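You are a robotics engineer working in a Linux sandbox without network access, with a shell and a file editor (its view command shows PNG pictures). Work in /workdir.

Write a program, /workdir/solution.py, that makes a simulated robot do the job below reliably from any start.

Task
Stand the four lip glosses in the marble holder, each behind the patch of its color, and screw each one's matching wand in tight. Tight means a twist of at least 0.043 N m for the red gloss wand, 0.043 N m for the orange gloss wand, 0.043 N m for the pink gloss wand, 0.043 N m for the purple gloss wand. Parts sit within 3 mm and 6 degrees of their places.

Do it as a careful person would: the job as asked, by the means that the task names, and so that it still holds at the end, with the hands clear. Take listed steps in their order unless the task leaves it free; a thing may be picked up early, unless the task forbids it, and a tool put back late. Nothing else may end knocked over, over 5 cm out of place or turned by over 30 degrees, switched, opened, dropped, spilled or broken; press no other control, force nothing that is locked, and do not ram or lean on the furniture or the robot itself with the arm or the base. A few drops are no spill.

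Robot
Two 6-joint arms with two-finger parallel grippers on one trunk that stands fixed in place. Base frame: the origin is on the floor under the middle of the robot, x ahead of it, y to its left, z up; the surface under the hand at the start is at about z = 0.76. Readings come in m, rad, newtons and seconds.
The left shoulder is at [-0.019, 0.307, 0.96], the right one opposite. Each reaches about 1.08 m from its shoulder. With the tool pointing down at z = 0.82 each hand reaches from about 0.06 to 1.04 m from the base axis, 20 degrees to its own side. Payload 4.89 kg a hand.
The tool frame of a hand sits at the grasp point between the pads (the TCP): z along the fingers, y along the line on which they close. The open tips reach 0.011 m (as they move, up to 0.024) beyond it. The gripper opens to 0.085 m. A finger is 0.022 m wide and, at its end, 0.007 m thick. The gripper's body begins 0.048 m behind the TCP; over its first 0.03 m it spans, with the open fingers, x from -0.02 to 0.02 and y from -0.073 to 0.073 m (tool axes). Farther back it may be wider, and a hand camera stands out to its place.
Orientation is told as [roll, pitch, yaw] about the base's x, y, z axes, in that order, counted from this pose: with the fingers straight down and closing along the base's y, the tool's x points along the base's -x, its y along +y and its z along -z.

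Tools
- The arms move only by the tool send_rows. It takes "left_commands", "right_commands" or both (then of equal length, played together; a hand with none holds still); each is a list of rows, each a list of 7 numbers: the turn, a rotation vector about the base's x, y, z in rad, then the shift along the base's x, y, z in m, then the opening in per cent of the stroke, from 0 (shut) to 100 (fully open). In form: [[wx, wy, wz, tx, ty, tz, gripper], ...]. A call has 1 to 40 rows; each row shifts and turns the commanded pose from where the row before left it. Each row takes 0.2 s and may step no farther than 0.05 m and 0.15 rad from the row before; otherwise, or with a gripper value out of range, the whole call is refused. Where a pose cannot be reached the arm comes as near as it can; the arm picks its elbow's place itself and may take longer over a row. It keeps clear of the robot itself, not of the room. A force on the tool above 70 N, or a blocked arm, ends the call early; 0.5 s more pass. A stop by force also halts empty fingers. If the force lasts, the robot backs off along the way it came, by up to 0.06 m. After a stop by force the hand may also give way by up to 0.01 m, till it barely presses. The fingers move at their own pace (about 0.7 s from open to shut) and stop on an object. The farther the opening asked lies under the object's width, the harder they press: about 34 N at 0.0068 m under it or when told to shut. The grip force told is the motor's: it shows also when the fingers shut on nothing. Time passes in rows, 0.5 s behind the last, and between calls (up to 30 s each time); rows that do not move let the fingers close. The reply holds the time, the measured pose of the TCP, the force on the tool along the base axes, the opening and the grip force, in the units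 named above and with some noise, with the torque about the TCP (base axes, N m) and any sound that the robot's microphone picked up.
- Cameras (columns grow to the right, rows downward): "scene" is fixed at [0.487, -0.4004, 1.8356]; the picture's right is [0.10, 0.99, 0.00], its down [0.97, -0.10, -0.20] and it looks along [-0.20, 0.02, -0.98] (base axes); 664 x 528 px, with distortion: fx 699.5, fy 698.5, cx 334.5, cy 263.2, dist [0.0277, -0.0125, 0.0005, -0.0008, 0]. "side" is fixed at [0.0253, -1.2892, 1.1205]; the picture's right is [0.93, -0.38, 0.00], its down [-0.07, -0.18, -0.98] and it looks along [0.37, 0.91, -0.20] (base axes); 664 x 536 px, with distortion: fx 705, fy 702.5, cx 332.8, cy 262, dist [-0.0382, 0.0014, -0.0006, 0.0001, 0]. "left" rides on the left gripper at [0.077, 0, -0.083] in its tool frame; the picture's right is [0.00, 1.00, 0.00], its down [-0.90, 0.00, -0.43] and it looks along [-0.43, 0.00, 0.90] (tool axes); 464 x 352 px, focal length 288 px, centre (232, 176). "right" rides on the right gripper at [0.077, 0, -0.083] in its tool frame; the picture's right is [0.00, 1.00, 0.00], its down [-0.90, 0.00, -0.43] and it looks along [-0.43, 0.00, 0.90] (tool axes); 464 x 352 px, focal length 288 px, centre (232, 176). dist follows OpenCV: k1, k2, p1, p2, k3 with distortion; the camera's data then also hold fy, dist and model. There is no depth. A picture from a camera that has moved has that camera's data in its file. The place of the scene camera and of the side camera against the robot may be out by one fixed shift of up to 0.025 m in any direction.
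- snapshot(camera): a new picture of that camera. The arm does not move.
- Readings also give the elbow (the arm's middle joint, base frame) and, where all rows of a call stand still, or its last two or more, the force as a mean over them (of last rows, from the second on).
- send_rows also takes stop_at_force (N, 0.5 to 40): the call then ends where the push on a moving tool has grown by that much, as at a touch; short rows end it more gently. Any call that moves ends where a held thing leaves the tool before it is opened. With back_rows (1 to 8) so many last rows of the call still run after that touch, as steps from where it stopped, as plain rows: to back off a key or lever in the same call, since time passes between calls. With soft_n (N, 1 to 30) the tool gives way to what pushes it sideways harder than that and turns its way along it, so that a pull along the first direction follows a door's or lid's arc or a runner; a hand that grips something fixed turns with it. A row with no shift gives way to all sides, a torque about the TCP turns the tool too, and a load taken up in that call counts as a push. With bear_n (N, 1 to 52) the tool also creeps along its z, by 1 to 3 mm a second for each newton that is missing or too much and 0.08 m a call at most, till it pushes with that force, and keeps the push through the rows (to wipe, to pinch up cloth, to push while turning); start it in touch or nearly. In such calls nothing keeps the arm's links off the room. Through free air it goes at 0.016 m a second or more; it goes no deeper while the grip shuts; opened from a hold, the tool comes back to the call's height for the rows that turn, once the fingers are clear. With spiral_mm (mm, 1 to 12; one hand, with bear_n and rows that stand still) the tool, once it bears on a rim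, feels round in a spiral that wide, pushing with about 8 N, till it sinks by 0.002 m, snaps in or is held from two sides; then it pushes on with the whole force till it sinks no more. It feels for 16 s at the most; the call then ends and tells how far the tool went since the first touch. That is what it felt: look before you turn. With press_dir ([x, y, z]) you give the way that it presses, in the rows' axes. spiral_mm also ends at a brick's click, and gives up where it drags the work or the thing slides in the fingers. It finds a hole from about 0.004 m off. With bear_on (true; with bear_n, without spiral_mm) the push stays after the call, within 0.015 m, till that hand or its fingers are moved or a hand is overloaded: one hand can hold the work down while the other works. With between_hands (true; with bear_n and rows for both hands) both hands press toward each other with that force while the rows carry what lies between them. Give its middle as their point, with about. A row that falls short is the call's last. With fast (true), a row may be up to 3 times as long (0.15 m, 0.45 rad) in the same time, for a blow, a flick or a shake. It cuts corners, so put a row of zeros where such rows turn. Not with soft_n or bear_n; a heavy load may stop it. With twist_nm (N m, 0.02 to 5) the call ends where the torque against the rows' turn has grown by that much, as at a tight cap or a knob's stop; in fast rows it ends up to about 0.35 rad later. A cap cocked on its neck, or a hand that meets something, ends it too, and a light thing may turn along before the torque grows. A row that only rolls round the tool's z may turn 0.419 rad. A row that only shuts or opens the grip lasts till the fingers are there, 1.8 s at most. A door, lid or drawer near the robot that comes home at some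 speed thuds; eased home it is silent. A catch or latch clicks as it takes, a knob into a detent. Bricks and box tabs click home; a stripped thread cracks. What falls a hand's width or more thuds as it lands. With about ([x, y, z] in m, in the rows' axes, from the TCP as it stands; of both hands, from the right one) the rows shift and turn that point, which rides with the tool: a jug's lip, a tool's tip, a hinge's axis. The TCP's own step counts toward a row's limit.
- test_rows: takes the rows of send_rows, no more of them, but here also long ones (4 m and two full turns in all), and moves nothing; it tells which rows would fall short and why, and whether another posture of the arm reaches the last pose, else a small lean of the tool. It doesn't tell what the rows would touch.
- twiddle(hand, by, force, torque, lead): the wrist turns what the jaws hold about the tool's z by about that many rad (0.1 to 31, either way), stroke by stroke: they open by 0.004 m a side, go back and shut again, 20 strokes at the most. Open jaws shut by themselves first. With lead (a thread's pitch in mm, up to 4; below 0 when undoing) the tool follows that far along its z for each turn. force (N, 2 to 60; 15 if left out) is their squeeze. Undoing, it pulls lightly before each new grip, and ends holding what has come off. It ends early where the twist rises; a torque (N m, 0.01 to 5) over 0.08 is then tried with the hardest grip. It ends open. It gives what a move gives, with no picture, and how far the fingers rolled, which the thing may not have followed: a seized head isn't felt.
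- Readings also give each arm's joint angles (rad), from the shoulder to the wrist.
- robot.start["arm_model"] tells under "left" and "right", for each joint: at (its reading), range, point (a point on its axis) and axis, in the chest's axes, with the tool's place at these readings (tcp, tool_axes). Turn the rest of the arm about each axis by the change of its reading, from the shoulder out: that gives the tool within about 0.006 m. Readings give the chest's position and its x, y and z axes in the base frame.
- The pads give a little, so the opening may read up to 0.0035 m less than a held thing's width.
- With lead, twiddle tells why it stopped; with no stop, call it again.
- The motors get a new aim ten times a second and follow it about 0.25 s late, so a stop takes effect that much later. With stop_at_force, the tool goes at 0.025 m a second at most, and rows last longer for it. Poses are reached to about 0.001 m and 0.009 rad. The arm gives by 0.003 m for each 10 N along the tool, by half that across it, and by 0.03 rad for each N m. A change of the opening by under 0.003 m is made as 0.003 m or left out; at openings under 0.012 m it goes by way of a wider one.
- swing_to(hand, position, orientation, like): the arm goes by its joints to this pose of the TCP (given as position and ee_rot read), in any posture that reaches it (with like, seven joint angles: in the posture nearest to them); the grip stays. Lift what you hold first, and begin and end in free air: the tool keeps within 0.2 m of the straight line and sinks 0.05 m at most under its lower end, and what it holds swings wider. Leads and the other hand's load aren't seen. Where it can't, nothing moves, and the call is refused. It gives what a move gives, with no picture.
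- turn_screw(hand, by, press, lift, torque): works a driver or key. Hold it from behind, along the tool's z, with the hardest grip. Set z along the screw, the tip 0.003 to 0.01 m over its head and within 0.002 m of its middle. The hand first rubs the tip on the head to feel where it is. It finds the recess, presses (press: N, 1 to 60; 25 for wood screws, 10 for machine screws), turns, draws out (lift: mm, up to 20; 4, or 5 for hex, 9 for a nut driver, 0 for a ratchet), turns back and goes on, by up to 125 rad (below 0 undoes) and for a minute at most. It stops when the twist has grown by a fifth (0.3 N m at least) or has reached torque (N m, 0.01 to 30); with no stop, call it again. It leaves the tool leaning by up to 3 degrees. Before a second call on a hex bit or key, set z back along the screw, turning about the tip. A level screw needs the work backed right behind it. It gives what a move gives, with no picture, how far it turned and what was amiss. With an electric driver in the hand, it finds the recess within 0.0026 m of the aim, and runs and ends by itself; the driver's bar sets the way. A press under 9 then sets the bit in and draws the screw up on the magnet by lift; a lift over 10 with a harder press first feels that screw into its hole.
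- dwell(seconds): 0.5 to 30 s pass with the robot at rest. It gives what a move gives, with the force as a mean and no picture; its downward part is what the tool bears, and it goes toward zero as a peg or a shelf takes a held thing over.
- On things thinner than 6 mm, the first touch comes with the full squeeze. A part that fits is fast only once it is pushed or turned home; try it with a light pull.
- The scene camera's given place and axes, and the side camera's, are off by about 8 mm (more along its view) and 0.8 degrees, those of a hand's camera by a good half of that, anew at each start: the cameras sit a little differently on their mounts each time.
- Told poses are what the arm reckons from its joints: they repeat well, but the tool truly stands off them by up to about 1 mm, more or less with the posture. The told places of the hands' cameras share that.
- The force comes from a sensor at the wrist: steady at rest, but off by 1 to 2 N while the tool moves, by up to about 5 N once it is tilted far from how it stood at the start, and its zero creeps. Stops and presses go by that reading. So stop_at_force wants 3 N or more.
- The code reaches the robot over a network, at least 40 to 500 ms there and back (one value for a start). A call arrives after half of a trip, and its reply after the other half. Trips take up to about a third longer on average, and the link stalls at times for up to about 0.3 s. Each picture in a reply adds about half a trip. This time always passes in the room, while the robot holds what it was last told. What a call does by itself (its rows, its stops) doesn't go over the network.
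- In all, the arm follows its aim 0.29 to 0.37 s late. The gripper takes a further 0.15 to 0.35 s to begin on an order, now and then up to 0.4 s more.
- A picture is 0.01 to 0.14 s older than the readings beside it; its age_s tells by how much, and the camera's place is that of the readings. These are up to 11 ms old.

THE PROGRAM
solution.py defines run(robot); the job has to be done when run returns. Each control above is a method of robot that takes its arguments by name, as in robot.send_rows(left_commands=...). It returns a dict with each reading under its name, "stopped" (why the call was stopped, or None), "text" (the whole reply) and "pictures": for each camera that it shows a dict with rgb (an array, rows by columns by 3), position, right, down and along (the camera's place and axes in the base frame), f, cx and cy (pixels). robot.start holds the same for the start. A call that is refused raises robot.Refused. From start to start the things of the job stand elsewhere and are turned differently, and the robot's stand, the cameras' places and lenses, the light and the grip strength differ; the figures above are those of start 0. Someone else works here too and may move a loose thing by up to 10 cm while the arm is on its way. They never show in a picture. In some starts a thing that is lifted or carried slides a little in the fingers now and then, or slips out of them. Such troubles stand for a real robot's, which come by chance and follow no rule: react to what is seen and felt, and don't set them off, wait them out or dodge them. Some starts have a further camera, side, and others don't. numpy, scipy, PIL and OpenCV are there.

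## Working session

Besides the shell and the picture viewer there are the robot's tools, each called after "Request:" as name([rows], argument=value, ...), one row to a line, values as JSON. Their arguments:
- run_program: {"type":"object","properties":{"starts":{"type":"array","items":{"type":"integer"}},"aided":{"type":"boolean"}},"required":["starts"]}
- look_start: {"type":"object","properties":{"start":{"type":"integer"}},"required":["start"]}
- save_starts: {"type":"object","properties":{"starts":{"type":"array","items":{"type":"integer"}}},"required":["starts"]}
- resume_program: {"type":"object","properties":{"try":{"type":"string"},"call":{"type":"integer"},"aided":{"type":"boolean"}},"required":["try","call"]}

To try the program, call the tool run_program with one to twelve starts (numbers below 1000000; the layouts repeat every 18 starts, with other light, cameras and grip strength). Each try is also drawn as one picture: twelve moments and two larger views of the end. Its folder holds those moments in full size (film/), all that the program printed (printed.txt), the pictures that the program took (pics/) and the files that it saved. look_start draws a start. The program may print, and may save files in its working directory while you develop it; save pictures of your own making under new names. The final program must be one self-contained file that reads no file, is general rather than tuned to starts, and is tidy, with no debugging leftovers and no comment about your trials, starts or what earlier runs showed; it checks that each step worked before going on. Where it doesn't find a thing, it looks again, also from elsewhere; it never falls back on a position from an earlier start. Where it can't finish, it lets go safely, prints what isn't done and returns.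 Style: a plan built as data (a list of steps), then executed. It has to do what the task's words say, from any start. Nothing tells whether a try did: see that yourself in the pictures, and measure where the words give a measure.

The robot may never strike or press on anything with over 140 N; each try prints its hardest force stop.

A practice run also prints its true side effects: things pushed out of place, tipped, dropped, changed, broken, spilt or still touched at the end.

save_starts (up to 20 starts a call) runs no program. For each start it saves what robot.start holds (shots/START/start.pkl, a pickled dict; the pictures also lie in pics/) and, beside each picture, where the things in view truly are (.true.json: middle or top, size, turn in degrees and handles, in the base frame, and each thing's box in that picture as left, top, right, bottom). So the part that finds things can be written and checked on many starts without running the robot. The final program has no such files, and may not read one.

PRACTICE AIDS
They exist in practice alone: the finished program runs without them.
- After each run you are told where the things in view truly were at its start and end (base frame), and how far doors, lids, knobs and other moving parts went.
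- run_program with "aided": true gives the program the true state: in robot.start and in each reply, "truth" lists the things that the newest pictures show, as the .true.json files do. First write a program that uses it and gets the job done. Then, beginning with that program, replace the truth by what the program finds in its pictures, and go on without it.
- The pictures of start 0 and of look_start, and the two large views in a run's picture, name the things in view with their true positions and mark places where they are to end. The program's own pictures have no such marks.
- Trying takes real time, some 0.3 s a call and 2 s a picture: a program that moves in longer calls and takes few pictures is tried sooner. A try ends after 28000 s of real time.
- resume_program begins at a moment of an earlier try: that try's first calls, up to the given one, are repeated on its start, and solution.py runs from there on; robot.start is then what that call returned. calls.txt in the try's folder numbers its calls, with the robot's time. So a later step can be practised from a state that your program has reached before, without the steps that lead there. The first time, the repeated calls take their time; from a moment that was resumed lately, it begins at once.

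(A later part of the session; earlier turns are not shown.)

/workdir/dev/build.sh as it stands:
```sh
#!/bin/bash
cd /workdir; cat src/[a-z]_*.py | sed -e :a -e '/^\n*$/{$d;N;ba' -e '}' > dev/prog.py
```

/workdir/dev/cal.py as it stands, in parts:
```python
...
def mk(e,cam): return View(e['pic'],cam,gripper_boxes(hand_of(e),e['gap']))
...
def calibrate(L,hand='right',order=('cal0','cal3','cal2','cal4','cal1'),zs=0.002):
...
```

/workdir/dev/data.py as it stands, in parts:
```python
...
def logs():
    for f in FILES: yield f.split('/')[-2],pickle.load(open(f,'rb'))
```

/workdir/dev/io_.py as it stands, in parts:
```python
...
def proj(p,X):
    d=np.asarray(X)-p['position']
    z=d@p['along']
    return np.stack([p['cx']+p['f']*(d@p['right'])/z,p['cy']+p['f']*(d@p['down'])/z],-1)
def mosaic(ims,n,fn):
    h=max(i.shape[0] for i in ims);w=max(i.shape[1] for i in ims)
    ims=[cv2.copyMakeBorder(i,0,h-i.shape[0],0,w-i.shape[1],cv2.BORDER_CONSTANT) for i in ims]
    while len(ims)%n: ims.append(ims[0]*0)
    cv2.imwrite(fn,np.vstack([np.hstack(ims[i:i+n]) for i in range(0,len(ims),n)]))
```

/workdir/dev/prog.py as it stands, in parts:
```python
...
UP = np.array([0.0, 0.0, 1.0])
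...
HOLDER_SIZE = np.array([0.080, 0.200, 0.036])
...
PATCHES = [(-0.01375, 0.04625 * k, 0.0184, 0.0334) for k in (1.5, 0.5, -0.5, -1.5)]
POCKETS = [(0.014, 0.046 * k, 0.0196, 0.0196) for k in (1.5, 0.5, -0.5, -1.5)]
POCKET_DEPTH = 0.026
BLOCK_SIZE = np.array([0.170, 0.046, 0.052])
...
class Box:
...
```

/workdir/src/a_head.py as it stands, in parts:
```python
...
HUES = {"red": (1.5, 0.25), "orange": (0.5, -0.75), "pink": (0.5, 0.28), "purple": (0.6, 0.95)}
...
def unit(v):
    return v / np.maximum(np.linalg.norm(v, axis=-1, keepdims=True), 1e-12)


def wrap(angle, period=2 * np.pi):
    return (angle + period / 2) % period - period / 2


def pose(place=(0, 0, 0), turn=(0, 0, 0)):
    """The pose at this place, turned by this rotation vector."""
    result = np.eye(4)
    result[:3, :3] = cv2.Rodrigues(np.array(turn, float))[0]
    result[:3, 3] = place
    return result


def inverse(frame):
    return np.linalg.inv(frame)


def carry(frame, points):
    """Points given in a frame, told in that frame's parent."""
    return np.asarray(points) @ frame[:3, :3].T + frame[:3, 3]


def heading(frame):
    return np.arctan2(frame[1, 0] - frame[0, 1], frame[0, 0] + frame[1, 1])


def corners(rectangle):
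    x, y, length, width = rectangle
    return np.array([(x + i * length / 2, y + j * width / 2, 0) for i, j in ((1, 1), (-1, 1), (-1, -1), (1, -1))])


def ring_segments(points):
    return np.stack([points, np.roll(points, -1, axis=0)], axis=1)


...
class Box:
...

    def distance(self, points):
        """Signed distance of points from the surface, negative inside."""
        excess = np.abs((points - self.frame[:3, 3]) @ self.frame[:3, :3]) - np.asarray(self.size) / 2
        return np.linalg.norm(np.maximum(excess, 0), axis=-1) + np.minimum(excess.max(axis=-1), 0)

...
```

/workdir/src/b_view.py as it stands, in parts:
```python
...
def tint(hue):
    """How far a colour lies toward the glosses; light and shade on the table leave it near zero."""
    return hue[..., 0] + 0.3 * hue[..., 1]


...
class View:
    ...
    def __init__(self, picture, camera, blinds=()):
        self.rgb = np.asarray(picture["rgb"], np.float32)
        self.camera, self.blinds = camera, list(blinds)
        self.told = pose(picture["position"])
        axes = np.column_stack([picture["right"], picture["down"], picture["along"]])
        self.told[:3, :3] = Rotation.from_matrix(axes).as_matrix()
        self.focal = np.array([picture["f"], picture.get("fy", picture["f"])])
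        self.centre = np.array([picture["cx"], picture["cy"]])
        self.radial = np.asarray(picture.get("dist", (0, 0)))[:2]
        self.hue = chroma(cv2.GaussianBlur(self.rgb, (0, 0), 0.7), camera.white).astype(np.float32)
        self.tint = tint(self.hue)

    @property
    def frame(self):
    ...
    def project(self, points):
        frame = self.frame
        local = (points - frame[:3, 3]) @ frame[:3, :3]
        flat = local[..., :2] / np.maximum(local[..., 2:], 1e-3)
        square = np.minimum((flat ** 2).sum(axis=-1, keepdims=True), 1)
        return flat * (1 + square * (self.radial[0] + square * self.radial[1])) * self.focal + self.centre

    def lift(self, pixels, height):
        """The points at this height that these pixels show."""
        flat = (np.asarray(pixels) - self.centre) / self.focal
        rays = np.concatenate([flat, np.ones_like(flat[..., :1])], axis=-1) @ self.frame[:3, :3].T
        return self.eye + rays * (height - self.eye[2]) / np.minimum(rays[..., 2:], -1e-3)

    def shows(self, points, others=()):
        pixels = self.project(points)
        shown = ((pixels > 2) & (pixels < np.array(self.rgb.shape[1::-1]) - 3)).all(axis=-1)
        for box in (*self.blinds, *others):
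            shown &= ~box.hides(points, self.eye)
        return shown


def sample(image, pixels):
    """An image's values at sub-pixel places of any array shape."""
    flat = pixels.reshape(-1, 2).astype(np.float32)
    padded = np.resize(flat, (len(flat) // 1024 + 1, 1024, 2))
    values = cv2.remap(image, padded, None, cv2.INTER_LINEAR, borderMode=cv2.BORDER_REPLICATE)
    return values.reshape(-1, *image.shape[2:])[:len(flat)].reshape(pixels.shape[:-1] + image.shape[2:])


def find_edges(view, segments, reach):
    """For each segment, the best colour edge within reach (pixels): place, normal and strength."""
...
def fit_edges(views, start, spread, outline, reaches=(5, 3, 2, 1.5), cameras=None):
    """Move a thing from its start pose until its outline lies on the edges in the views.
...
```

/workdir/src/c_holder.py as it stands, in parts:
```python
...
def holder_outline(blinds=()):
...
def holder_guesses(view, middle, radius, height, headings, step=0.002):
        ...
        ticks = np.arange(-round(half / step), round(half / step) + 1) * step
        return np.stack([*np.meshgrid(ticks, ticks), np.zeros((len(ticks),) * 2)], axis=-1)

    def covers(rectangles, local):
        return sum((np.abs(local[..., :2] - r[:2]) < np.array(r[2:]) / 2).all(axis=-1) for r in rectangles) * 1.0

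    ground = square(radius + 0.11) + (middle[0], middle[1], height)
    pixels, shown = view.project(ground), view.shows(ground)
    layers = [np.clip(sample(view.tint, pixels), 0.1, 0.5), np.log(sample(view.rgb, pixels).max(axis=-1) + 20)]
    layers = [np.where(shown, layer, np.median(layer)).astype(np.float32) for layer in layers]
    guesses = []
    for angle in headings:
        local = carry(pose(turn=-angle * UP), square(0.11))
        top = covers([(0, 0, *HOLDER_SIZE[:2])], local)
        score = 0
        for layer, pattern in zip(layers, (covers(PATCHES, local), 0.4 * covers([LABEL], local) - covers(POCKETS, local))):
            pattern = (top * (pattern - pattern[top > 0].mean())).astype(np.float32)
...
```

```bash
cd /workdir; cat > dev/t5.py <<'E'
from cal import *
E=np.concatenate([ring_segments(corners(r)) for r in PATCHES+POCKETS])
for name,L in logs():
    cam,H,Ht,sup,views,slots=calibrate(L)
    t={}
    for e in L:
        if e['cam']=='right': t.setdefault(e['tag'],e)
    views+= [mk(t[k],cam) for k in t if k in('survey0','survey1')]
    obs=[]
    for v in views:
        Hv,s=fit_edges([v],H,[0.003]*3+[0.02]*3,holder_outline(),reaches=(3,2,1.5))
        e=holder_outline()(v,Hv); pl,n,st=find_edges(v,carry(Hv,e),1.5); ok=st>0.08
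        obs.append((v,e[ok],pl[ok],n[ok]))
    def solve(free):
        def res(x):
            p=np.zeros(15+6*len(views)); p[free]=x; out=[]
            for i,(v,e,pl,n) in enumerate(obs):
                cam.mount=p[:6]; Hh=Ht@pose(p[6:9],[0,0,p[9]])@pose(p[15+6*i:18+6*i],p[18+6*i:21+6*i])
                F=v.frame; l=(carry(Hh,e)-F[:3,3])@F[:3,:3]; fl=l[...,:2]/l[...,2:]; r2=(fl**2).sum(-1,keepdims=True)
                uv=(fl*(1+p[13]*r2)*v.focal*(1+p[10])*[1,1+p[14]]+v.centre+p[11:13]*300).mean(1)
                out.append(((uv-pl)*n).sum(1))
            return np.concatenate(out)
        r=least_squares(res,np.zeros(len(free)),loss='soft_l1',f_scale=0.3,x_scale=0.01); p=np.zeros(15+6*len(views)); p[free]=r.x
        return round(1.48*np.median(np.abs(r.fun)),3),p
    a,pa=solve(list(range(10))); b,pb=solve(list(range(11))); c,pc=solve(list(range(15))); d,pd=solve(list(range(15,15+6*len(views)))); e_,pe=solve(list(range(10,15+6*len(views))))
    print(name,a,(pa[6:9]*1e3).round(1),'|+f',b,pb[10].round(3),(pb[6:9]*1e3).round(1),'|+all',c,pc[10:15].round(3),(pc[6:9]*1e3).round(1),'|perview',d,'|pv+intr',e_,pe[10:15].round(3))
E
cd dev; python3 t5.py
```

```text
007_start4 0.427 [0.8 1.1 1. ] |+f 0.433 0.006 [0.8 1.1 1. ] |+all 0.404 [ 0.005  0.002  0.001 -0.005 -0.004] [0.8 1.1 1. ] |perview 0.315 |pv+intr 0.291 [-0.037  0.002 -0.083 -0.024  0.034]
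009_start0 0.506 [1.1 0.6 1.5] |+f 0.499 -0.006 [1.1 0.6 1.5] |+all 0.494 [-0.003 -0.003  0.    -0.007 -0.001] [1.1 0.6 1.6] |perview 0.38 |pv+intr 0.346 [-0.015  0.004 -0.069 -0.032  0.039]
009_start11 0.18 [-0.5 -1.1  1. ] |+f 0.189 0.002 [-0.5 -1.1  1. ] |+all 0.191 [ 0.    -0.001 -0.009 -0.001  0.002] [-0.5 -1.1  1.1] |perview 0.138 |pv+intr 0.124 [ 0.043 -0.004  0.05   0.01  -0.021]
009_start2 0.251 [-1.8 -0.5  0.3] |+f 0.252 0.0 [-1.8 -0.5  0.3] |+all 0.241 [ 0.002  0.001  0.005 -0.004 -0.001] [-1.8 -0.5  0.3] |perview 0.152 |pv+intr 0.132 [ 0.047  0.002  0.074 -0.001 -0.032]
009_start3 0.311 [-1.3  0.9  0.5] |+f 0.325 -0.002 [-1.3  0.9  0.5] |+all 0.312 [ 0.002 -0.     0.008 -0.011 -0.002] [-1.3  0.9  0.5] |perview 0.254 |pv+intr 0.228 [ 0.047  0.005  0.029 -0.016  0.001]
010_start1 0.28 [-0.4 -2.5  1.6] |+f 0.295 0.002 [-0.4 -2.5  1.6] |+all 0.267 [ 0.004 -0.002  0.001 -0.007 -0.002] [-0.4 -2.5  1.6] |perview 0.226 |pv+intr 0.223 [ 0.046  0.005 -0.007 -0.014  0.014]
010_start10 0.239 [-1.4  1.   0.2] |+f 0.248 -0.002 [-1.4  1.   0.2] |+all 0.238 [ 0.002 -0.001  0.008 -0.003 -0.003] [-1.4  0.9  0.1] |perview 0.132 |pv+intr 0.125 [ 0.029 -0.003  0.033  0.001 -0.013]
010_start5 0.28 [ 0.6 -1.3  2.1] |+f 0.272 -0.003 [ 0.6 -1.3  2.1] |+all 0.234 [-0.    -0.001  0.    -0.009 -0.   ] [ 0.6 -1.3  2.2] |perview 0.167 |pv+intr 0.181 [ 0.06  -0.001  0.051 -0.001 -0.016]
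010_start6 0.287 [ 1.1 -1.   1.3] |+f 0.288 -0.002 [ 1.1 -1.   1.3] |+all 0.266 [-0.002 -0.001 -0.002 -0.002 -0.001] [ 1.1 -1.   1.4] |perview 0.181 |pv+intr 0.183 [ 0.021 -0.002  0.014 -0.002 -0.002]
010_start8 0.52 [-1.6 -0.   1.9] |+f 0.517 -0.001 [-1.6 -0.   1.9] |+all 0.485 [ 0.004 -0.001  0.014 -0.012 -0.006] [-1.6 -0.   1.8] |perview 0.409 |pv+intr 0.405 [-0.02   0.016 -0.098 -0.046  0.056]
010_start9 0.203 [-2.3  0.   0.6] |+f 0.2 -0.003 [-2.3  0.   0.6] |+all 0.199 [-0.001 -0.002 -0.002 -0.004  0.002] [-2.3  0.   0.7] |perview 0.124 |pv+intr 0.121 [ 0.041 -0.004  0.049  0.004 -0.019]
```

```bash
cd /workdir/dev; cat > t6.py <<'E'
from cal import *
ims=[]
for name,L in logs():
    if name not in('010_start9','010_start8','010_start10'): continue
    t={e['tag']:e for e in L}
    for tag,n,z in [('pink top','pink lip gloss',0.02),('orange top','orange lip gloss',0.02),('purple hover','purple lip gloss',0.01),('pink above','pink lip gloss',0.01),('purple whover','purple gloss wand',0.02),('pink wcarried','pink gloss wand',0.01),('purple wabove','purple gloss wand',0.005)]:
        e=t[tag]; u,v=proj(e['pic'],np.add(e['truth'][n]['centre'],[0,0,z])).astype(int)
        im=cv2.copyMakeBorder(e['pic']['rgb'],100,100,100,100,cv2.BORDER_CONSTANT)[v+100-65:v+100+65,u+100-40:u+100+40,::-1]
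        ims.append(cv2.resize(im,None,fx=3.3,fy=3.3,interpolation=cv2.INTER_CUBIC))
mosaic(ims,7,'m0.png')
E
python3 t6.py
```

```text
(no output)
```

View /workdir/dev/m0.png

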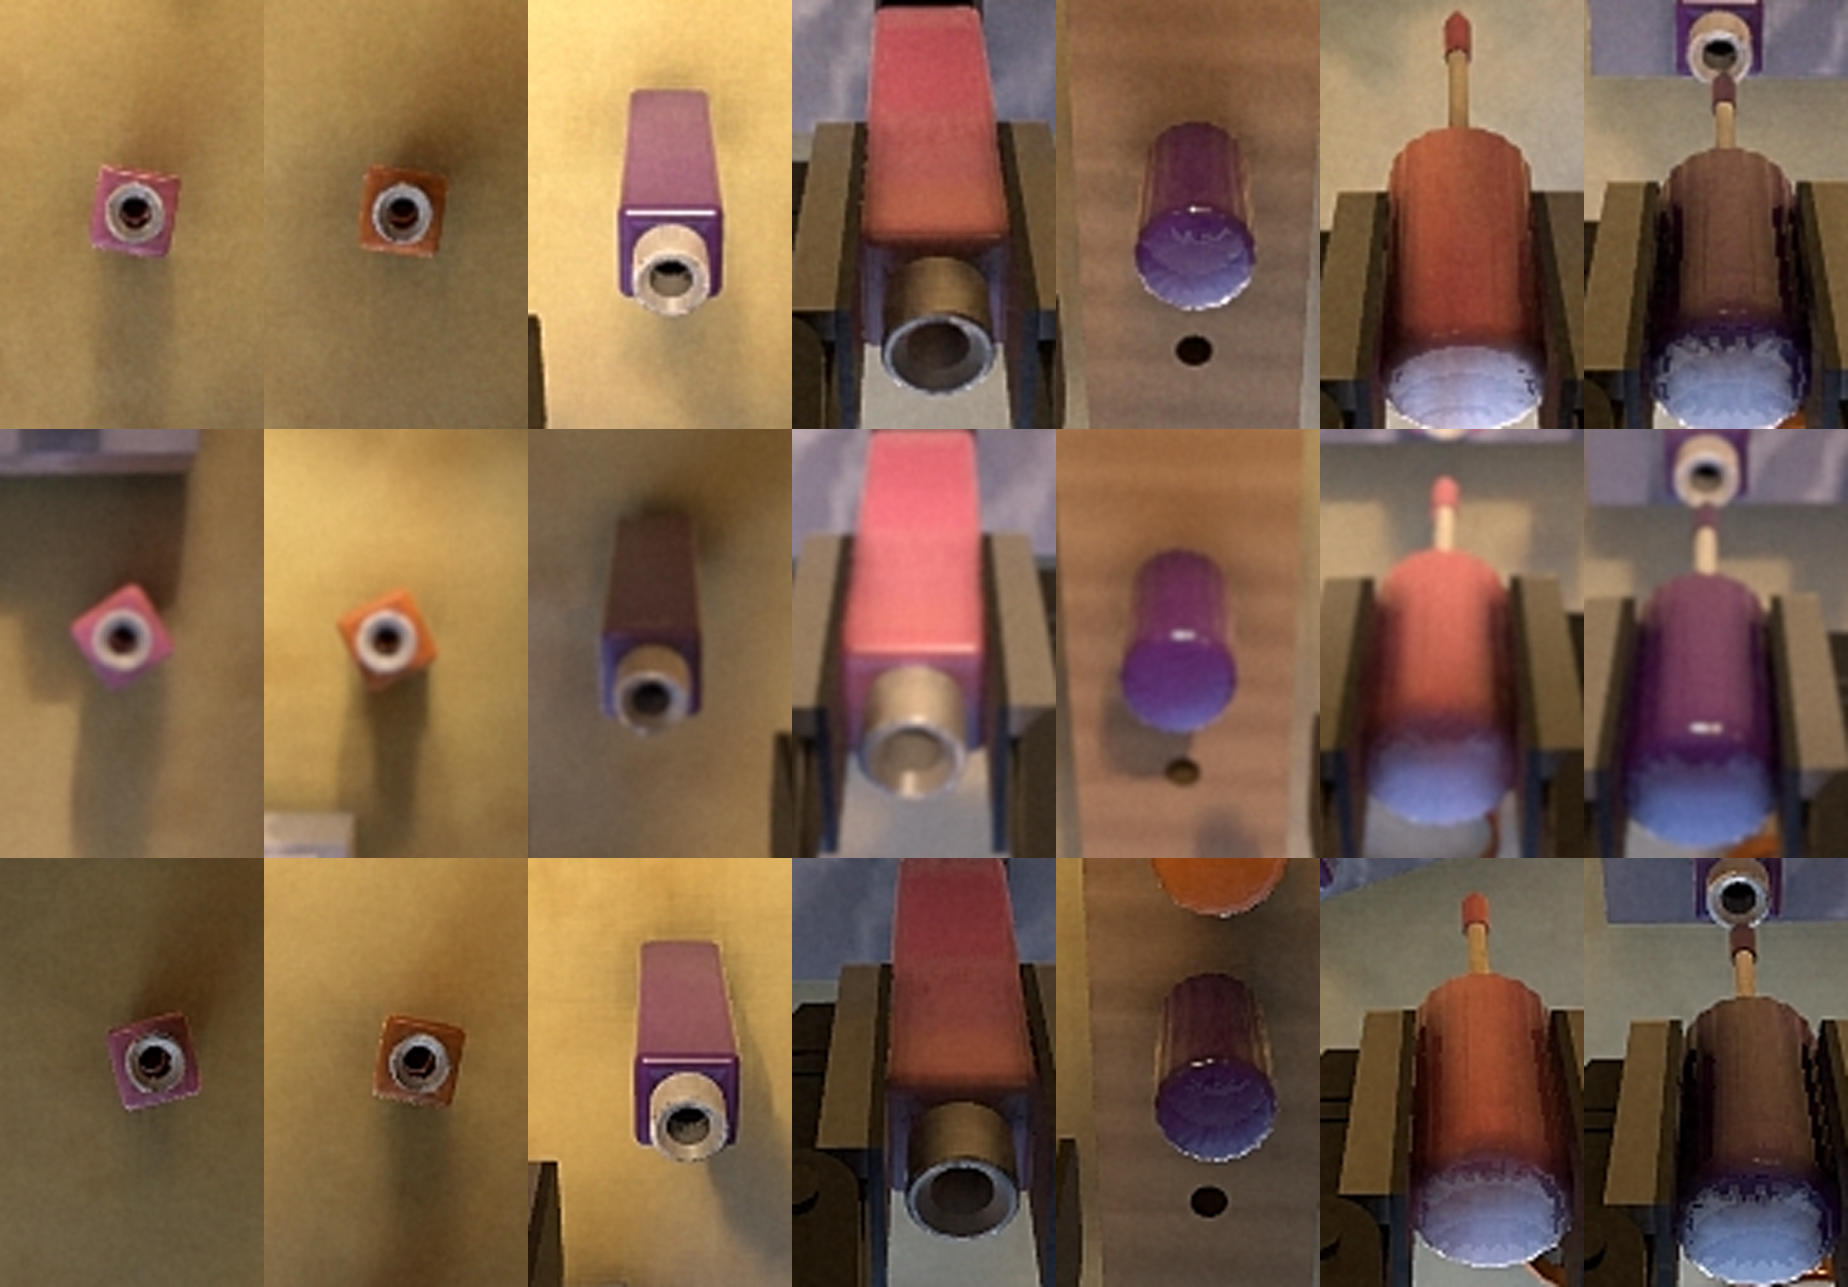

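```bash
cd /workdir; cat > src/d_parts.py <<'E'
# ---------------------------------------------------------------------------------- tubes and wands

@dataclass(frozen=True)
class Shape:
    """A stack of prisms (sides, half width, from z, to z); the first is the coloured body."""
    name: str
    prisms: tuple
    length: float

    @property
    def radius(self):
        return self.prisms[0][1]

    @property
    def middle(self):
        return (self.prisms[0][2] + self.prisms[0][3]) / 2

    @property
    def half(self):
        return self.prisms[0][3] - self.middle

    def boxes(self, frame, squeeze=1.0):
        return [Box(frame @ pose((0, 0, (low + high) / 2)), (2 * half * squeeze, 2 * half * squeeze, high - low))
                for _, half, low, high in self.prisms]

    def outline(self, blinds=()):
        def visible(view, frame):
            eye = carry(inverse(frame), view.eye)
            own = self.boxes(frame, 0.85)
            edges = []
            for prism, box in zip(self.prisms, own):
                ends = prism_edges(*prism, eye)
                others = [other for other in own if other is not box and prism[3] > prism[2]]
                edges.append(ends[view.shows(carry(frame, ends), [*blinds, *others]).all(axis=1)])
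            return np.concatenate(edges)

        return visible


TUBE = Shape("lip gloss", ((4, 0.009, 0.0005, 0.0595), (12, 0.0064, 0.060, 0.069), (8, 0.0033, 0.067, 0.067)), 0.069)
WAND = Shape("gloss wand", ((16, 0.0098, 0.042, 0.0755), (8, 0.0015, 0.014, 0.042), (8, 0.002, 0.002, 0.014)), 0.076)


def prism_edges(sides, half, low, high, eye):
    """The edges of an upright prism that face the eye; of a round one only rims and silhouette."""
    angles = (np.arctan2(eye[1], eye[0]) if sides > 4 else 0) + np.arange(sides) * 2 * np.pi / sides
    facing = np.cos(angles) * eye[0] + np.sin(angles) * eye[1] > half
    angles -= np.pi / sides
    rim = np.column_stack([np.cos(angles), np.sin(angles), 0 * angles]) * half / np.cos(np.pi / sides)
    if high == low:
        return ring_segments(rim + high * UP)[:sides * (unit(eye - high * UP)[2] > 0.75)]
    edges = [ring_segments(rim + high * UP)[facing | (eye[2] > high)],
             ring_segments(rim + low * UP)[facing | (eye[2] < low)]]
    drawn = facing ^ np.roll(facing, 1) if sides > 4 else facing | np.roll(facing, 1)
    levels = np.linspace(low, high, int(np.ceil((high - low) / 0.012)) + 1)
    edges += [np.stack([rim[drawn] + a * UP, rim[drawn] + b * UP], axis=1) for a, b in zip(levels, levels[1:])]
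    return np.concatenate(edges)


@dataclass(eq=False)
class Part:
    shape: Shape
    frame: np.ndarray
    merit: float = 0.0
    colour: str = None
    certainty: float = 0.0

    @property
    def axis(self):
        return self.frame[:3, 2]

    @property
    def middle(self):
        return self.frame[:3, 3] + self.axis * self.shape.middle

    @property
    def upright(self):
        return self.axis[2] > 0.95

    @property
    def boxes(self):
        return self.shape.boxes(self.frame)[:2]


def likeness(views, shape, middles, axes):
    """For many poses at once: how much the views show a tinted body there, and a tube's dark bore."""
    total, count = 0, 0
    for view in views:
        sight = unit(middles - view.eye)
        side = unit(np.cross(axes, sight))
        fore = np.cross(sight, side)
        end_on = np.abs((axes * sight).sum(axis=1, keepdims=True))
        basis = np.stack([axes * shape.half, side * shape.radius, fore * shape.radius * end_on, fore * 0.004], axis=1)

        def tints(weights):
            points = middles[:, None] + np.array(weights, float) @ basis
            return np.clip(sample(view.tint, view.project(points)), 0.1, 0.45).mean(axis=1) / 0.35

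        inside = tints([(t, s, 0.7 * t * (s == 0), 0) for t in (-0.9, -0.45, 0, 0.45, 0.9) for s in (-0.75, 0, 0.75)])
        beside = tints([(t, s, 0, 0) for t in (-0.8, -0.3, 0.3, 0.8) for s in (-1.6, 1.6)])
        beyond = tints([(t, s, 1.2 * t, t) for t in (-1, 1) for s in (-0.6, 0, 0.6)])
        score = inside - 0.6 * beside - 0.4 * beyond
        shown = view.shows(middles + axes * shape.half)
        if shape is TUBE:
            around = np.linspace(0, 2 * np.pi, 8, endpoint=False)
            across = np.stack([side, np.cross(axes, side)], axis=1)
            mouth = middles + axes * (shape.length - shape.middle - 0.001)
            ring = mouth[:, None] + 0.0052 * np.column_stack([np.cos(around), np.sin(around)]) @ across
            light = np.sort(sample(view.rgb, view.project(ring))[..., 1], axis=1)[:, 1:5].mean(axis=1)
            dark = sample(view.rgb, view.project(mouth - axes * 0.001))[..., 1]
            facing = np.clip(-(axes * sight).sum(axis=1) * 4 - 2.8, 0, 1)
            score = score * (1 - 0.35 * facing) + facing * 0.8 * np.clip((light - dark) / (light + 20), -0.3, 0.7)
        total, count = total + shown * score, count + shown
    return total / np.maximum(count, 0.5 + len(views) / 4)


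def rest_poses(shape, holder, seeds):
    """Ways for a part to stand or lie: yields middles and axes. seeds(z) gives places at that height."""
    table = holder[2, 3] - HOLDER_SIZE[2]
    floor, top = holder[2, 3] - POCKET_DEPTH, holder[2, 3]
    around = [np.array([np.cos(a), np.sin(a), 0]) for a in np.linspace(0, 2 * np.pi, 24, endpoint=False)]
    if shape is TUBE:
        rests = [(table + shape.middle, [UP], False), (floor + shape.middle, [UP], True),
                 (top + shape.middle, [UP], True)]
    else:
        rests = [(table + BLOCK_SIZE[2] + shape.half, [UP], False), (floor + 0.062 + shape.half, [UP], True)]
    rests += [(table + shape.radius, around[:12], False), (top + shape.radius, around[:12], True)]
    for height, axes, on_holder in rests:
        middles = seeds(height, 2 if len(axes) == 1 else 4)
        inside = (np.abs(carry(inverse(holder), middles))[:, :2] < HOLDER_SIZE[:2] / 2 + 0.004).all(axis=1)
        middles = middles[inside == on_holder]
        yield np.repeat(middles, len(axes), axis=0), np.tile(axes, (len(middles), 1))


def frame_along(shape, middle, axis, roll=0.0):
    """The frame of a part with its body's middle here; a lying one rests on a face."""
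    across = unit(np.cross(UP, axis)) if abs(axis[2]) < 0.999 else np.array([0.0, 1.0, 0.0])
    frame = pose(middle - axis * shape.middle)
    frame[:3, :3] = np.column_stack([np.cross(across, axis), across, axis])
    return frame @ pose(turn=roll * UP)


def refine(views, shape, middle, axis, blinds):
    """The best fit of a part near a rough pose: either end first if it lies, any turn if it stands."""
    if axis[2] > 0.95:
        starts = [frame_along(shape, middle, axis, roll) for roll in np.radians((0, 30, 60) if shape is TUBE else (0,))]
        spread = [0.003, 0.003, 0.001, 0.005, 0.005, 0.3 * (shape is TUBE)]
    else:
        starts = [frame_along(shape, middle, sign * axis) for sign in (1, -1)]
        spread = [0.001, 0.004, 0.004, 0.15, 0.01, 0]
    centred = pose(shape.middle * UP)
    outline = shape.outline(blinds)

    def about_middle(view, frame):
        return outline(view, frame @ inverse(centred)) - centred[:3, 3]

    frame, support = max((fit_edges(views, start @ centred, spread, about_middle, (4, 2.5, 1.5)) for start in starts),
                         key=lambda fit: fit[1])
    part = Part(shape, frame @ inverse(centred))
    part.merit = support + 0.5 * likeness(views, shape, part.middle[None], part.axis[None])[0] - 0.5 * (not part.upright) * 0
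    return part


def name_colour(views, part):
    """Match the part's upward surface, where it is seen most squarely, with the holder's patches."""
    shape = part.shape
    if part.upright:
        spots = (corners((0, 0, 0.014, 0.014)) if shape is TUBE else corners((0, 0, 0.008, 0.008)))
        spots = carry(part.frame, spots + shape.prisms[0][3] * UP)
    else:
        spots = part.middle + np.linspace(-0.7, 0.7, 6)[:, None] * shape.half * part.axis + shape.radius * UP
    view = max(views, key=lambda v: unit(v.eye - part.middle)[2] * v.shows(spots).mean())
    hues = sample(view.hue, view.project(spots))
    hue = hues[np.argsort(np.linalg.norm(hues, axis=1))[len(hues) // 2:]].mean(axis=0)
    misfit = {}
    for colour, patch in view.camera.hues.items():
        faded = patch * np.clip(hue @ patch / (patch @ patch), 0.6, 1.3)
        misfit[colour] = np.linalg.norm(hue - faded)
    best, second = sorted(misfit.values())[:2]
    part.colour, part.certainty = min(misfit, key=misfit.get), second - best
    part.hue=hue


def find_parts(views, holder, middle, radius, shapes=(TUBE, WAND)):
    """All tubes and wands that the views show within the radius of a point."""
    def seeds(height, step):
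        places = []
        for view in views:
            tinted = cv2.dilate(view.tint, np.ones((7, 7)))[::step, ::step] > 0.25
            points = view.lift(np.argwhere(tinted)[:, ::-1] * step, height)
            places.append(points[np.linalg.norm(points[:, :2] - middle[:2], axis=1) < radius])
        places = np.concatenate(places)
        return places[np.unique(np.round(places / (0.0007 * step)), axis=0, return_index=True)[1]]

    solid = [Box(holder @ pose(-HOLDER_SIZE[2] / 2 * UP), HOLDER_SIZE - 0.001)]
    fits = []
    for shape in shapes:
        for middles, axes in rest_poses(shape, holder, seeds):
            scores = likeness(views, shape, middles, axes) if len(middles) else np.zeros(1)
            while scores.max() > 0.25:
                best = scores.argmax()
                fits.append((scores[best], shape, middles[best], axes[best]))
                scores[np.linalg.norm(middles - middles[best], axis=1) < 0.018] = 0
    parts = []
    fits.sort(key=lambda fit: -fit[0])
    tried = []
    for score, shape, place, axis in fits[:60]:
        part = refine(views, shape, place, axis, solid)
        part.score = score
        tried.append(part)
    for part in sorted(tried, key=lambda p: -p.merit):
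        if all(np.linalg.norm(part.middle - other.middle) > 0.015 for other in parts):
            name_colour(views, part)
            parts.append(part)
    return parts


E
dev/build.sh; cat > dev/t7.py <<'E'
from cal import *
def truth_parts(e):
    out=[]
    for n,t in e['truth'].items():
        if 'gloss' in n:
            sh=TUBE if 'lip' in n else WAND; out.append((n,sh,np.array(t['centre'])+UP*(sh.middle-sh.length/2),t))
    return out
def match(p,e):
    n,sh,m,t=min([x for x in truth_parts(e)],key=lambda x:np.linalg.norm(x[2]-p.middle)); d=np.linalg.norm(m-p.middle)
    return (n,(p.middle-m)*1e3,np.degrees(wrap(heading(p.frame)-np.radians(t['yaw']),np.pi/2))) if d<0.007 and sh is p.shape and p.upright else None
if __name__=='__main__':
  for name,L in logs():
    cam,H,Ht,sup,views,slots=calibrate(L)
    t={}
    for e in L:
        if e['cam']=='right': t.setdefault(e['tag'],e)
    t0=time.process_time()
    P=find_parts([mk(t[k],cam) for k in('survey0','survey1','survey2')],H,H[:3,3],0.4)
    good=[];bad=[]
    for p in P:
        m=match(p,t['survey2'])
        if m: good.append(f"{m[0][:2]}{p.shape.name[0]} {p.score:.2f}/{p.merit:.2f}{'' if m[0].startswith(p.colour) else '!'+p.colour}")
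        else: bad.append(f"{p.shape.name[0]}{'U' if p.upright else 'L'} {p.score:.2f}/{p.merit:.2f} {(carry(inverse(H),p.middle)*1e3).round().astype(int)}")
    print(name,round(time.process_time()-t0,1),good,len(bad),bad[:4])
E
cd dev; python3 t7.py
```

```text
007_start4 5.6 ['rel 0.98/1.18', 'orl 0.68/1.12', 'pul 0.68/1.08!pink', 'pil 0.83/1.07', 'reg 0.76/0.94', 'pug 0.73/0.91', 'org 0.43/0.86'] 37 ['gL 0.34/1.03 [374  97 -26]', 'gL 0.72/0.84 [-17  69  11]', 'gL 0.54/0.77 [-17 -70  10]', 'lU 0.57/0.72 [   7 -163   -6]']
009_start0 5.2 ['pil 0.93/1.09', 'rel 0.88/1.06!orange', 'pig 0.76/1.06', 'reg 0.73/1.04', 'pul 0.68/1.03!pink', 'pug 0.75/0.97', 'orl 0.65/0.96', 'org 0.41/0.91'] 35 ['gL 0.75/0.83 [ -49 -187  -26]', 'gL 0.67/0.82 [   2 -189  -26]', 'gL 0.73/0.78 [-17  70  11]', 'gL 0.74/0.74 [  56 -190  -26]']
009_start11 5.3 ['pul 0.87/1.25', 'rel 0.86/1.21', 'orl 0.69/1.18', 'pig 0.79/1.16', 'pil 0.88/1.16', 'pug 0.76/1.13', 'reg 0.79/1.13', 'org 0.36/0.92'] 32 ['gL 0.79/1.08 [ -31 -211  -26]', 'gL 0.75/0.98 [  14 -229  -26]', 'gL 0.74/0.91 [  61 -245  -26]', 'lU 0.61/0.91 [   6 -215   -6]']
009_start2 5.4 ['rel 0.96/1.29', 'pil 0.87/1.28', 'pig 0.79/1.19', 'reg 0.79/1.16', 'pul 0.67/1.13', 'orl 0.59/1.08', 'pug 0.75/1.03'] 33 ['gL 0.74/0.97 [ -89 -231  -26]', 'gL 0.77/0.96 [ -37 -239  -26]', 'gL 0.79/0.91 [  13 -249  -26]', 'lU 0.70/0.89 [ -46 -220   -6]']
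009_start3 5.4 ['pil 0.86/1.24', 'rel 0.84/1.20!orange', 'pul 0.73/1.15!pink', 'pig 0.79/1.13', 'orl 0.71/1.11', 'pug 0.74/1.05', 'reg 0.77/1.05', 'org 0.38/0.84'] 31 ['gL 0.74/0.93 [ -96 -232  -26]', 'gL 0.77/0.88 [-16  69  11]', 'gL 0.77/0.88 [ -48 -249  -26]', 'gL 0.76/0.87 [  -4 -270  -26]']
010_start1 5.3 ['pil 0.91/1.21', 'rel 0.88/1.20!orange', 'pul 0.74/1.16', 'pig 0.75/1.09', 'reg 0.76/1.07', 'orl 0.65/1.03', 'pug 0.75/0.99'] 34 ['gL 0.74/0.88 [ -32 -279  -26]', 'gL 0.73/0.86 [  14 -262  -26]', 'gL 0.76/0.84 [-16  69  11]', 'lU 0.59/0.84 [   0 -237   -6]']
010_start10 5.3 ['rel 0.98/1.30!orange', 'pil 0.97/1.25', 'pul 0.73/1.15', 'pug 0.68/1.06', 'pig 0.71/1.04', 'reg 0.69/1.02', 'orl 0.56/1.00', 'org 0.42/0.93'] 31 ['gL 0.62/0.96 [  70 -231  -26]', 'lU 0.52/0.87 [  57 -218   -6]', 'gL 0.63/0.86 [  20 -226  -26]', 'gL 0.76/0.85 [-16  69   9]']
010_start5 5.1 ['rel 0.95/1.32!orange', 'pil 0.98/1.29', 'pul 0.78/1.12!pink', 'pig 0.78/1.11', 'orl 0.75/1.09', 'reg 0.77/1.05', 'pug 0.63/0.68'] 37 ['gL 0.61/1.09 [ -33 -280  -26]', 'lL 0.59/0.89 [  24 -282  -27]', 'lU 0.58/0.88 [  47 -243   -6]', 'lU 0.52/0.86 [  13 -265   -6]']
010_start6 4.9 ['rel 0.98/1.24', 'pul 0.90/1.19!pink', 'pil 0.83/1.17', 'orl 0.68/1.12', 'reg 0.73/1.08', 'pig 0.77/1.04', 'pug 0.70/1.02', 'org 0.39/0.90'] 35 ['gL 0.70/0.85 [ -19 -177  -26]', 'gL 0.57/0.84 [-20 -69   9]', 'gL 0.67/0.83 [  30 -184  -26]', 'gL 0.75/0.81 [-17  69  10]']
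010_start8 4.8 ['rel 0.84/1.10!orange', 'pig 0.73/1.02', 'pil 0.74/0.98', 'pug 0.68/0.98', 'orl 0.64/0.98', 'pul 0.59/0.92!pink', 'reg 0.66/0.90', 'org 0.36/0.82'] 34 ['gL 0.71/0.77 [-15  70  11]', 'gL 0.68/0.76 [   8 -227  -26]', 'lL 0.48/0.75 [-17 -35   9]', 'gL 0.68/0.73 [ 111 -235  -26]']
010_start9 5.5 ['pil 0.93/1.25', 'rel 0.91/1.24', 'pul 0.86/1.23!pink', 'pig 0.79/1.16', 'reg 0.79/1.14', 'orl 0.67/1.13', 'pug 0.75/1.13', 'org 0.43/0.97'] 32 ['gL 0.74/0.95 [ -40 -201  -26]', 'gL 0.75/0.95 [   4 -224  -26]', 'gL 0.75/0.90 [  47 -245  -26]', 'gL 0.81/0.86 [-17  72  10]']
```

```bash
cd /workdir; python3 - <<'E'
s=open('src/b_view.py').read()
s=s.replace('''    """How far a colour lies toward the glosses; light and shade on the table leave it near zero."""
    return hue[..., 0] + 0.3 * hue[..., 1]''','''    """How much a hue is like a gloss, from 0 to 1; the table stays near 0 in sun and shade."""
    reddish, orange = hue[..., 0] + 0.3 * hue[..., 1], 0.85 * hue[..., 0] - 0.55 * hue[..., 1] - 0.38
    return np.clip((np.maximum(reddish, orange) - 0.1) / 0.35, 0, 1)''')
s=s.replace('''    def shows(self, points, others=()):''','''    def blank(self, points):
        """Take the tint out of what these points span: it is accounted for."""
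        hull = cv2.convexHull(np.round(self.project(points)).astype(np.int32))
        cv2.fillConvexPoly(self.unclaimed, hull, 0)

    def shows(self, points, others=()):''')
s=s.replace("        self.tint = tint(self.hue)\n","        self.tint = tint(self.hue)\n        self.unclaimed = self.tint.copy()\n")
open('src/b_view.py','w').write(s)
s=open('src/c_holder.py').read()
s=s.replace("np.clip(sample(view.tint, pixels), 0.1, 0.5)","0.4 * sample(view.tint, pixels)")
open('src/c_holder.py','w').write(s)
s=open('src/a_head.py').read()
s=s.replace('''    def distance(self, points):''','''    @property
    def corners(self):
        return carry(self.frame, np.array(list(itertools.product((-0.5, 0.5), repeat=3))) * self.size)

    def distance(self, points):''')
open('src/a_head.py','w').write(s)
s=open('src/d_parts.py').read()
s=s.replace("return np.clip(sample(view.tint, view.project(points)), 0.1, 0.45).mean(axis=1) / 0.35","return sample(view.unclaimed, view.project(points)).mean(axis=1)")
s=s.replace("return total / np.maximum(count, 0.5 + len(views) / 4)","return total / np.maximum(count, min(len(views), 2))")
s=s.replace(" - 0.5 * (not part.upright) * 0","")
a=s.index("    solid = [Box(holder")
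s=s[:a]+'''    for view in views:
        view.unclaimed = view.tint.copy()
        for patch in PATCHES:
            view.blank(carry(holder, corners(patch)))
    solid = [Box(holder @ pose(-HOLDER_SIZE[2] / 2 * UP), HOLDER_SIZE - 0.001)]
    rough = []
    for shape in shapes:
        for middles, axes in rest_poses(shape, holder, seeds):
            scores = likeness(views, shape, middles, axes) if len(middles) else np.zeros(1)
            while scores.max() > 0.3:
                best = scores.argmax()
                rough.append((scores[best], shape, middles[best], axes[best]))
                scores[np.linalg.norm(middles - middles[best], axis=1) < 0.018] = 0
    rough.sort(key=lambda guess: -guess[0])
    fits = [refine(views, shape, place, axis, solid) for _, shape, place, axis in rough[:40]]
    parts = []
    while fits:
        for part in fits:
            part.merit = part.support + 0.5 * likeness(views, part.shape, part.middle[None], part.axis[None])[0]
        part = max(fits, key=lambda fit: fit.merit)
        if part.merit < 0.6:
            break
        name_colour(views, part)
        parts.append(part)
        fits = [fit for fit in fits if np.linalg.norm(fit.middle - part.middle) > 0.016]
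        for view in views:
            view.blank(part.boxes[0].corners)
    return parts


'''
s=s.replace('''    part = Part(shape, frame @ inverse(centred))
    part.merit = support + 0.5 * likeness(views, shape, part.middle[None], part.axis[None])[0]
    return part''','''    return Part(shape, frame @ inverse(centred), support)''')
s=s.replace("    merit: float = 0.0\n","    support: float = 0.0\n    merit: float = 0.0\n")
open('src/d_parts.py','w').write(s)
s=open('dev/t7.py').read()
s=s.replace("p.score","p.support")
open('dev/t7.py','w').write(s)
E
dev/build.sh; cd dev; python3 t7.py; cat > t8.py <<'E'
from t7 import *
for name,L in logs():
    cam,H,Ht,sup,views,slots=calibrate(L)
    t={}
    for e in L:
        if e['cam']=='right': t.setdefault(e['tag'],e)
    out=[];bad=[];t0=time.process_time()
    for c in HUES:
      for tags,n in (((c+' top' if c+' top' in t else c+' look',c+' hover'),c+' lip gloss'),((c+' wlook',c+' whover'),c+' gloss wand')):
        if tags[1] not in t: continue
        e=t[tags[1]]
        P=find_parts([mk(t[k],cam) for k in tags],H,np.array(e['truth'][n]['centre']),0.035); ok=0
        for p in P:
            m=match(p,e)
            if m and m[0]==n: ok=1; out.append(f"{n[:2]}{p.shape.name[0]} {p.support:.2f}/{p.merit:.2f} c{p.certainty:.2f}{'' if n.startswith(p.colour) else '!'+p.colour+str(p.hue.round(2))} e{np.linalg.norm(m[1][:2]):.1f}"+(f" y{m[2]:.0f}" if p.shape is TUBE else ''))
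            elif not m: bad.append(f"{p.shape.name[0]}{'U' if p.upright else 'L'} {p.support:.2f}/{p.merit:.2f}")
        if not ok: out.append('MISS '+n)
    print(name,round(time.process_time()-t0,1),' | '.join(out),bad)
E
python3 t8.py
```

```text
007_start4 2.2 ['rel 0.68/1.17', 'orl 0.80/1.16', 'pul 0.74/1.08!pink', 'pil 0.65/1.07', 'org 0.64/0.84', 'reg 0.57/0.80', 'pug 0.57/0.78'] 0 []
009_start0 2.1 ['pil 0.63/1.08', 'rel 0.62/1.07!orange', 'pul 0.68/1.03!pink', 'orl 0.64/0.99', 'pig 0.68/0.92', 'org 0.71/0.91', 'reg 0.68/0.90', 'pug 0.60/0.83'] 0 []
009_start11 3.1 ['pul 0.83/1.24', 'orl 0.84/1.23', 'rel 0.79/1.20', 'pil 0.76/1.17', 'pig 0.77/1.02', 'pug 0.76/0.99', 'reg 0.74/0.99', 'org 0.75/0.96'] 5 ['lU 0.54/0.70 [-19  54  30]', 'gL 0.68/0.68 [ -31 -211  -26]', 'lU 0.62/0.63 [ -39 -194   -6]', 'lL 0.62/0.61 [  10 -222  -27]']
009_start2 2.9 ['rel 0.84/1.29', 'pil 0.85/1.28', 'orl 0.78/1.19', 'pul 0.83/1.14', 'pig 0.79/1.04', 'reg 0.77/1.01', 'org 0.73/0.93', 'pug 0.69/0.90'] 4 ['gL 0.63/0.63 [-137 -223  -26]', 'gL 0.47/0.62 [190 -38 -26]', 'lU 0.57/0.61 [ -46 -220   -6]', 'gL 0.60/0.60 [ -89 -231  -26]']
009_start3 2.6 ['pil 0.79/1.23', 'rel 0.77/1.20!orange', 'pul 0.78/1.15!pink', 'orl 0.76/1.14', 'pig 0.74/0.98', 'pug 0.69/0.92', 'reg 0.68/0.91', 'org 0.64/0.84'] 0 []
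010_start1 2.7 ['pil 0.75/1.21', 'rel 0.77/1.20!orange', 'pul 0.80/1.16', 'orl 0.70/1.09', 'pig 0.71/0.94', 'reg 0.69/0.93', 'pug 0.63/0.85'] 2 ['gL 0.65/0.80 [ -78 -293  -26]', 'lL 0.70/0.70 [ -31 -289  -27]']
010_start10 2.8 ['rel 0.80/1.29!orange', 'pil 0.78/1.25', 'orl 0.72/1.15', 'pul 0.78/1.15', 'pug 0.72/0.93', 'org 0.72/0.92', 'pig 0.68/0.91', 'reg 0.68/0.91'] 0 []
010_start5 2.4 ['rel 0.85/1.32!orange', 'pil 0.79/1.28', 'orl 0.72/1.13', 'pul 0.75/1.12!pink', 'pig 0.72/0.97', 'reg 0.67/0.91', 'pug 0.68/0.68'] 3 ['gL 0.75/0.94 [ -33 -280  -26]', 'lU 0.51/0.62 [-19  55  29]', 'lL 0.61/0.60 [  24 -282  -27]']
010_start6 2.7 ['rel 0.76/1.24', 'pul 0.77/1.19!pink', 'pil 0.74/1.17', 'orl 0.79/1.15', 'reg 0.71/0.94', 'pig 0.66/0.90', 'org 0.70/0.90', 'pug 0.67/0.89'] 0 []
010_start8 2.2 ['rel 0.67/1.10!orange', 'orl 0.66/1.00', 'pil 0.61/0.98', 'pul 0.62/0.92!pink', 'pig 0.66/0.89', 'pug 0.66/0.86', 'org 0.64/0.83', 'reg 0.58/0.78'] 0 []
010_start9 3.0 ['orl 0.80/1.25', 'rel 0.79/1.24', 'pul 0.81/1.23!pink', 'pil 0.79/1.22', 'pig 0.76/1.01', 'reg 0.74/0.99', 'pug 0.75/0.98', 'org 0.76/0.98'] 1 ['lL 0.63/0.63 [  -3 -215  -27]']
007_start4 2.5 rel 0.66/1.17 c0.03 e1.0 y-5 | reg 0.67/1.09 c0.78 e1.7 | orl 0.59/0.99 c0.69 e1.5 y1 | org 0.72/1.12 c1.02 e1.8 | pil 0.73/1.22 c0.23 e1.0 y-6 | pig 0.54/1.01 c0.32 e1.3 | pul 0.70/1.12 c0.06 e1.6 y6 | pug 0.67/1.10 c0.58 e1.9 []
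009_start0 2.5 rel 0.70/1.19 c0.39 e1.3 y-0 | reg 0.50/0.92 c1.00 e1.8 | orl 0.68/1.11 c0.78 e1.8 y3 | org 0.66/1.07 c1.03 e1.3 | pil 0.46/0.98 c0.30 e2.4 y4 | pig 0.51/0.96 c0.32 e1.3 | pul 0.66/1.07 c0.01!pink[0.35 0.4 ] e2.2 y5 | pug 0.65/1.09 c0.54 e1.7 ['gU 0.35/0.68']
009_start11 2.8 rel 0.82/1.30 c0.42 e1.6 y-6 | reg 0.55/0.96 c0.74 e1.1 | orl 0.83/1.20 c0.90 e1.3 y-1 | org 0.81/1.23 c1.02 e0.7 | pil 0.78/1.27 c0.34 e0.8 y4 | pig 0.67/1.15 c0.33 e1.3 | pul 0.78/1.23 c0.20 e1.1 y4 | pug 0.70/1.15 c0.54 e1.0 ['gL 0.51/0.87', 'lU 0.58/0.63']
009_start2 2.8 reg 0.82/1.22 c0.59 e1.7 | orl 0.75/1.17 c0.88 e1.0 y0 | org 0.79/1.21 c1.02 e1.7 | pil 0.80/1.23 c0.27 e1.6 y2 | pig 0.72/1.20 c0.27 e1.2 | pul 0.74/1.21 c0.35 e1.8 y-5 | pug 0.77/1.18 c0.60 e1.1 ['gU 0.49/0.90', 'lU 0.48/0.73', 'gU 0.40/0.65']
009_start3 3.0 rel 0.77/1.26 c0.05 e0.9 y-6 | reg 0.72/1.13 c0.84 e1.2 | orl 0.77/1.17 c0.81 e1.2 y7 | org 0.71/1.13 c1.01 e0.7 | pil 0.72/1.20 c0.22 e1.4 y-5 | pul 0.79/1.20 c0.11 e0.8 y-1 | pug 0.72/1.17 c0.55 e1.0 ['gU 0.42/0.83', 'gU 0.40/0.66', 'lU 0.51/0.60']
010_start1 3.2 rel 0.81/1.22 c0.27 e2.5 y-2 | reg 0.68/1.09 c0.98 e2.4 | orl 0.60/1.02 c0.69 e2.6 y4 | org 0.74/1.13 c1.00 e2.3 | pil 0.85/1.25 c0.23 e1.9 y-2 | pig 0.68/1.13 c0.32 e2.0 | pul 0.83/1.20 c0.11 e1.7 y6 | pug 0.64/1.06 c0.59 e2.2 []
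010_start10 3.3 rel 0.78/1.25 c0.26 e1.1 y5 | reg 0.74/1.11 c0.86 e1.2 | orl 0.71/1.16 c0.92 e0.6 y-4 | org 0.84/1.17 c1.01 e1.5 | pil 0.82/1.29 c0.20 e0.7 y-1 | pig 0.48/0.93 c0.30 e3.3 | pul 0.74/1.12 c0.12 e1.0 y4 | pug 0.72/1.12 c0.60 e1.5 ['lU 0.46/0.69', 'gU 0.44/0.75']
010_start5 3.0 rel 0.85/1.27 c0.39 e1.9 y0 | reg 0.73/1.14 c0.97 e1.7 | orl 0.63/1.04 c0.59 e0.9 y-8 | org 0.72/1.12 c1.03 e2.0 | pil 0.62/1.05 c0.36 e1.3 y-4 | pig 0.60/1.08 c0.34 e2.1 | pul 0.78/1.09 c0.05 e1.8 y3 | pug 0.70/1.12 c0.58 e1.7 ['gU 0.40/0.75', 'gU 0.32/0.62']
010_start6 2.9 rel 0.65/1.08 c0.13 e2.0 y-6 | reg 0.42/0.83 c0.79 e2.8 | orl 0.85/1.14 c0.71 e1.6 y0 | pil 0.74/1.15 c0.21 e1.6 y-8 | pig 0.72/1.18 c0.32 e1.9 | pul 0.65/1.06 c0.19 e1.6 y-1 | pug 0.64/1.04 c0.62 e3.0 ['gU 0.38/0.71', 'gU 0.36/0.65']
010_start8 3.3 rel 0.77/1.21 c0.30!orange[ 0.54 -0.34] e1.5 y-7 | reg 0.70/1.04 c1.01 e2.0 | orl 0.82/1.15 c0.76 e1.8 y-0 | org 0.67/1.03 c1.01 e1.8 | pil 0.81/1.25 c0.34 e2.1 y1 | pig 0.68/1.10 c0.32 e2.0 | pul 0.65/0.98 c0.12 e2.3 y6 | pug 0.64/1.07 c0.61 e1.5 ['gL 0.41/0.60', 'gU 0.28/0.61']
010_start9 3.0 rel 0.77/1.19 c0.26 e2.2 y4 | reg 0.80/1.23 c0.73 e2.5 | orl 0.76/1.18 c0.98 e2.1 y1 | pil 0.61/1.08 c0.17 e3.8 y-2 | pig 0.77/1.25 c0.21 e2.7 | pul 0.59/0.76 c0.36!pink[0.33 0.06] e5.1 y-20 | pug 0.76/1.16 c0.55 e2.4 ['gU 0.51/0.93', 'gL 0.50/0.79']
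```

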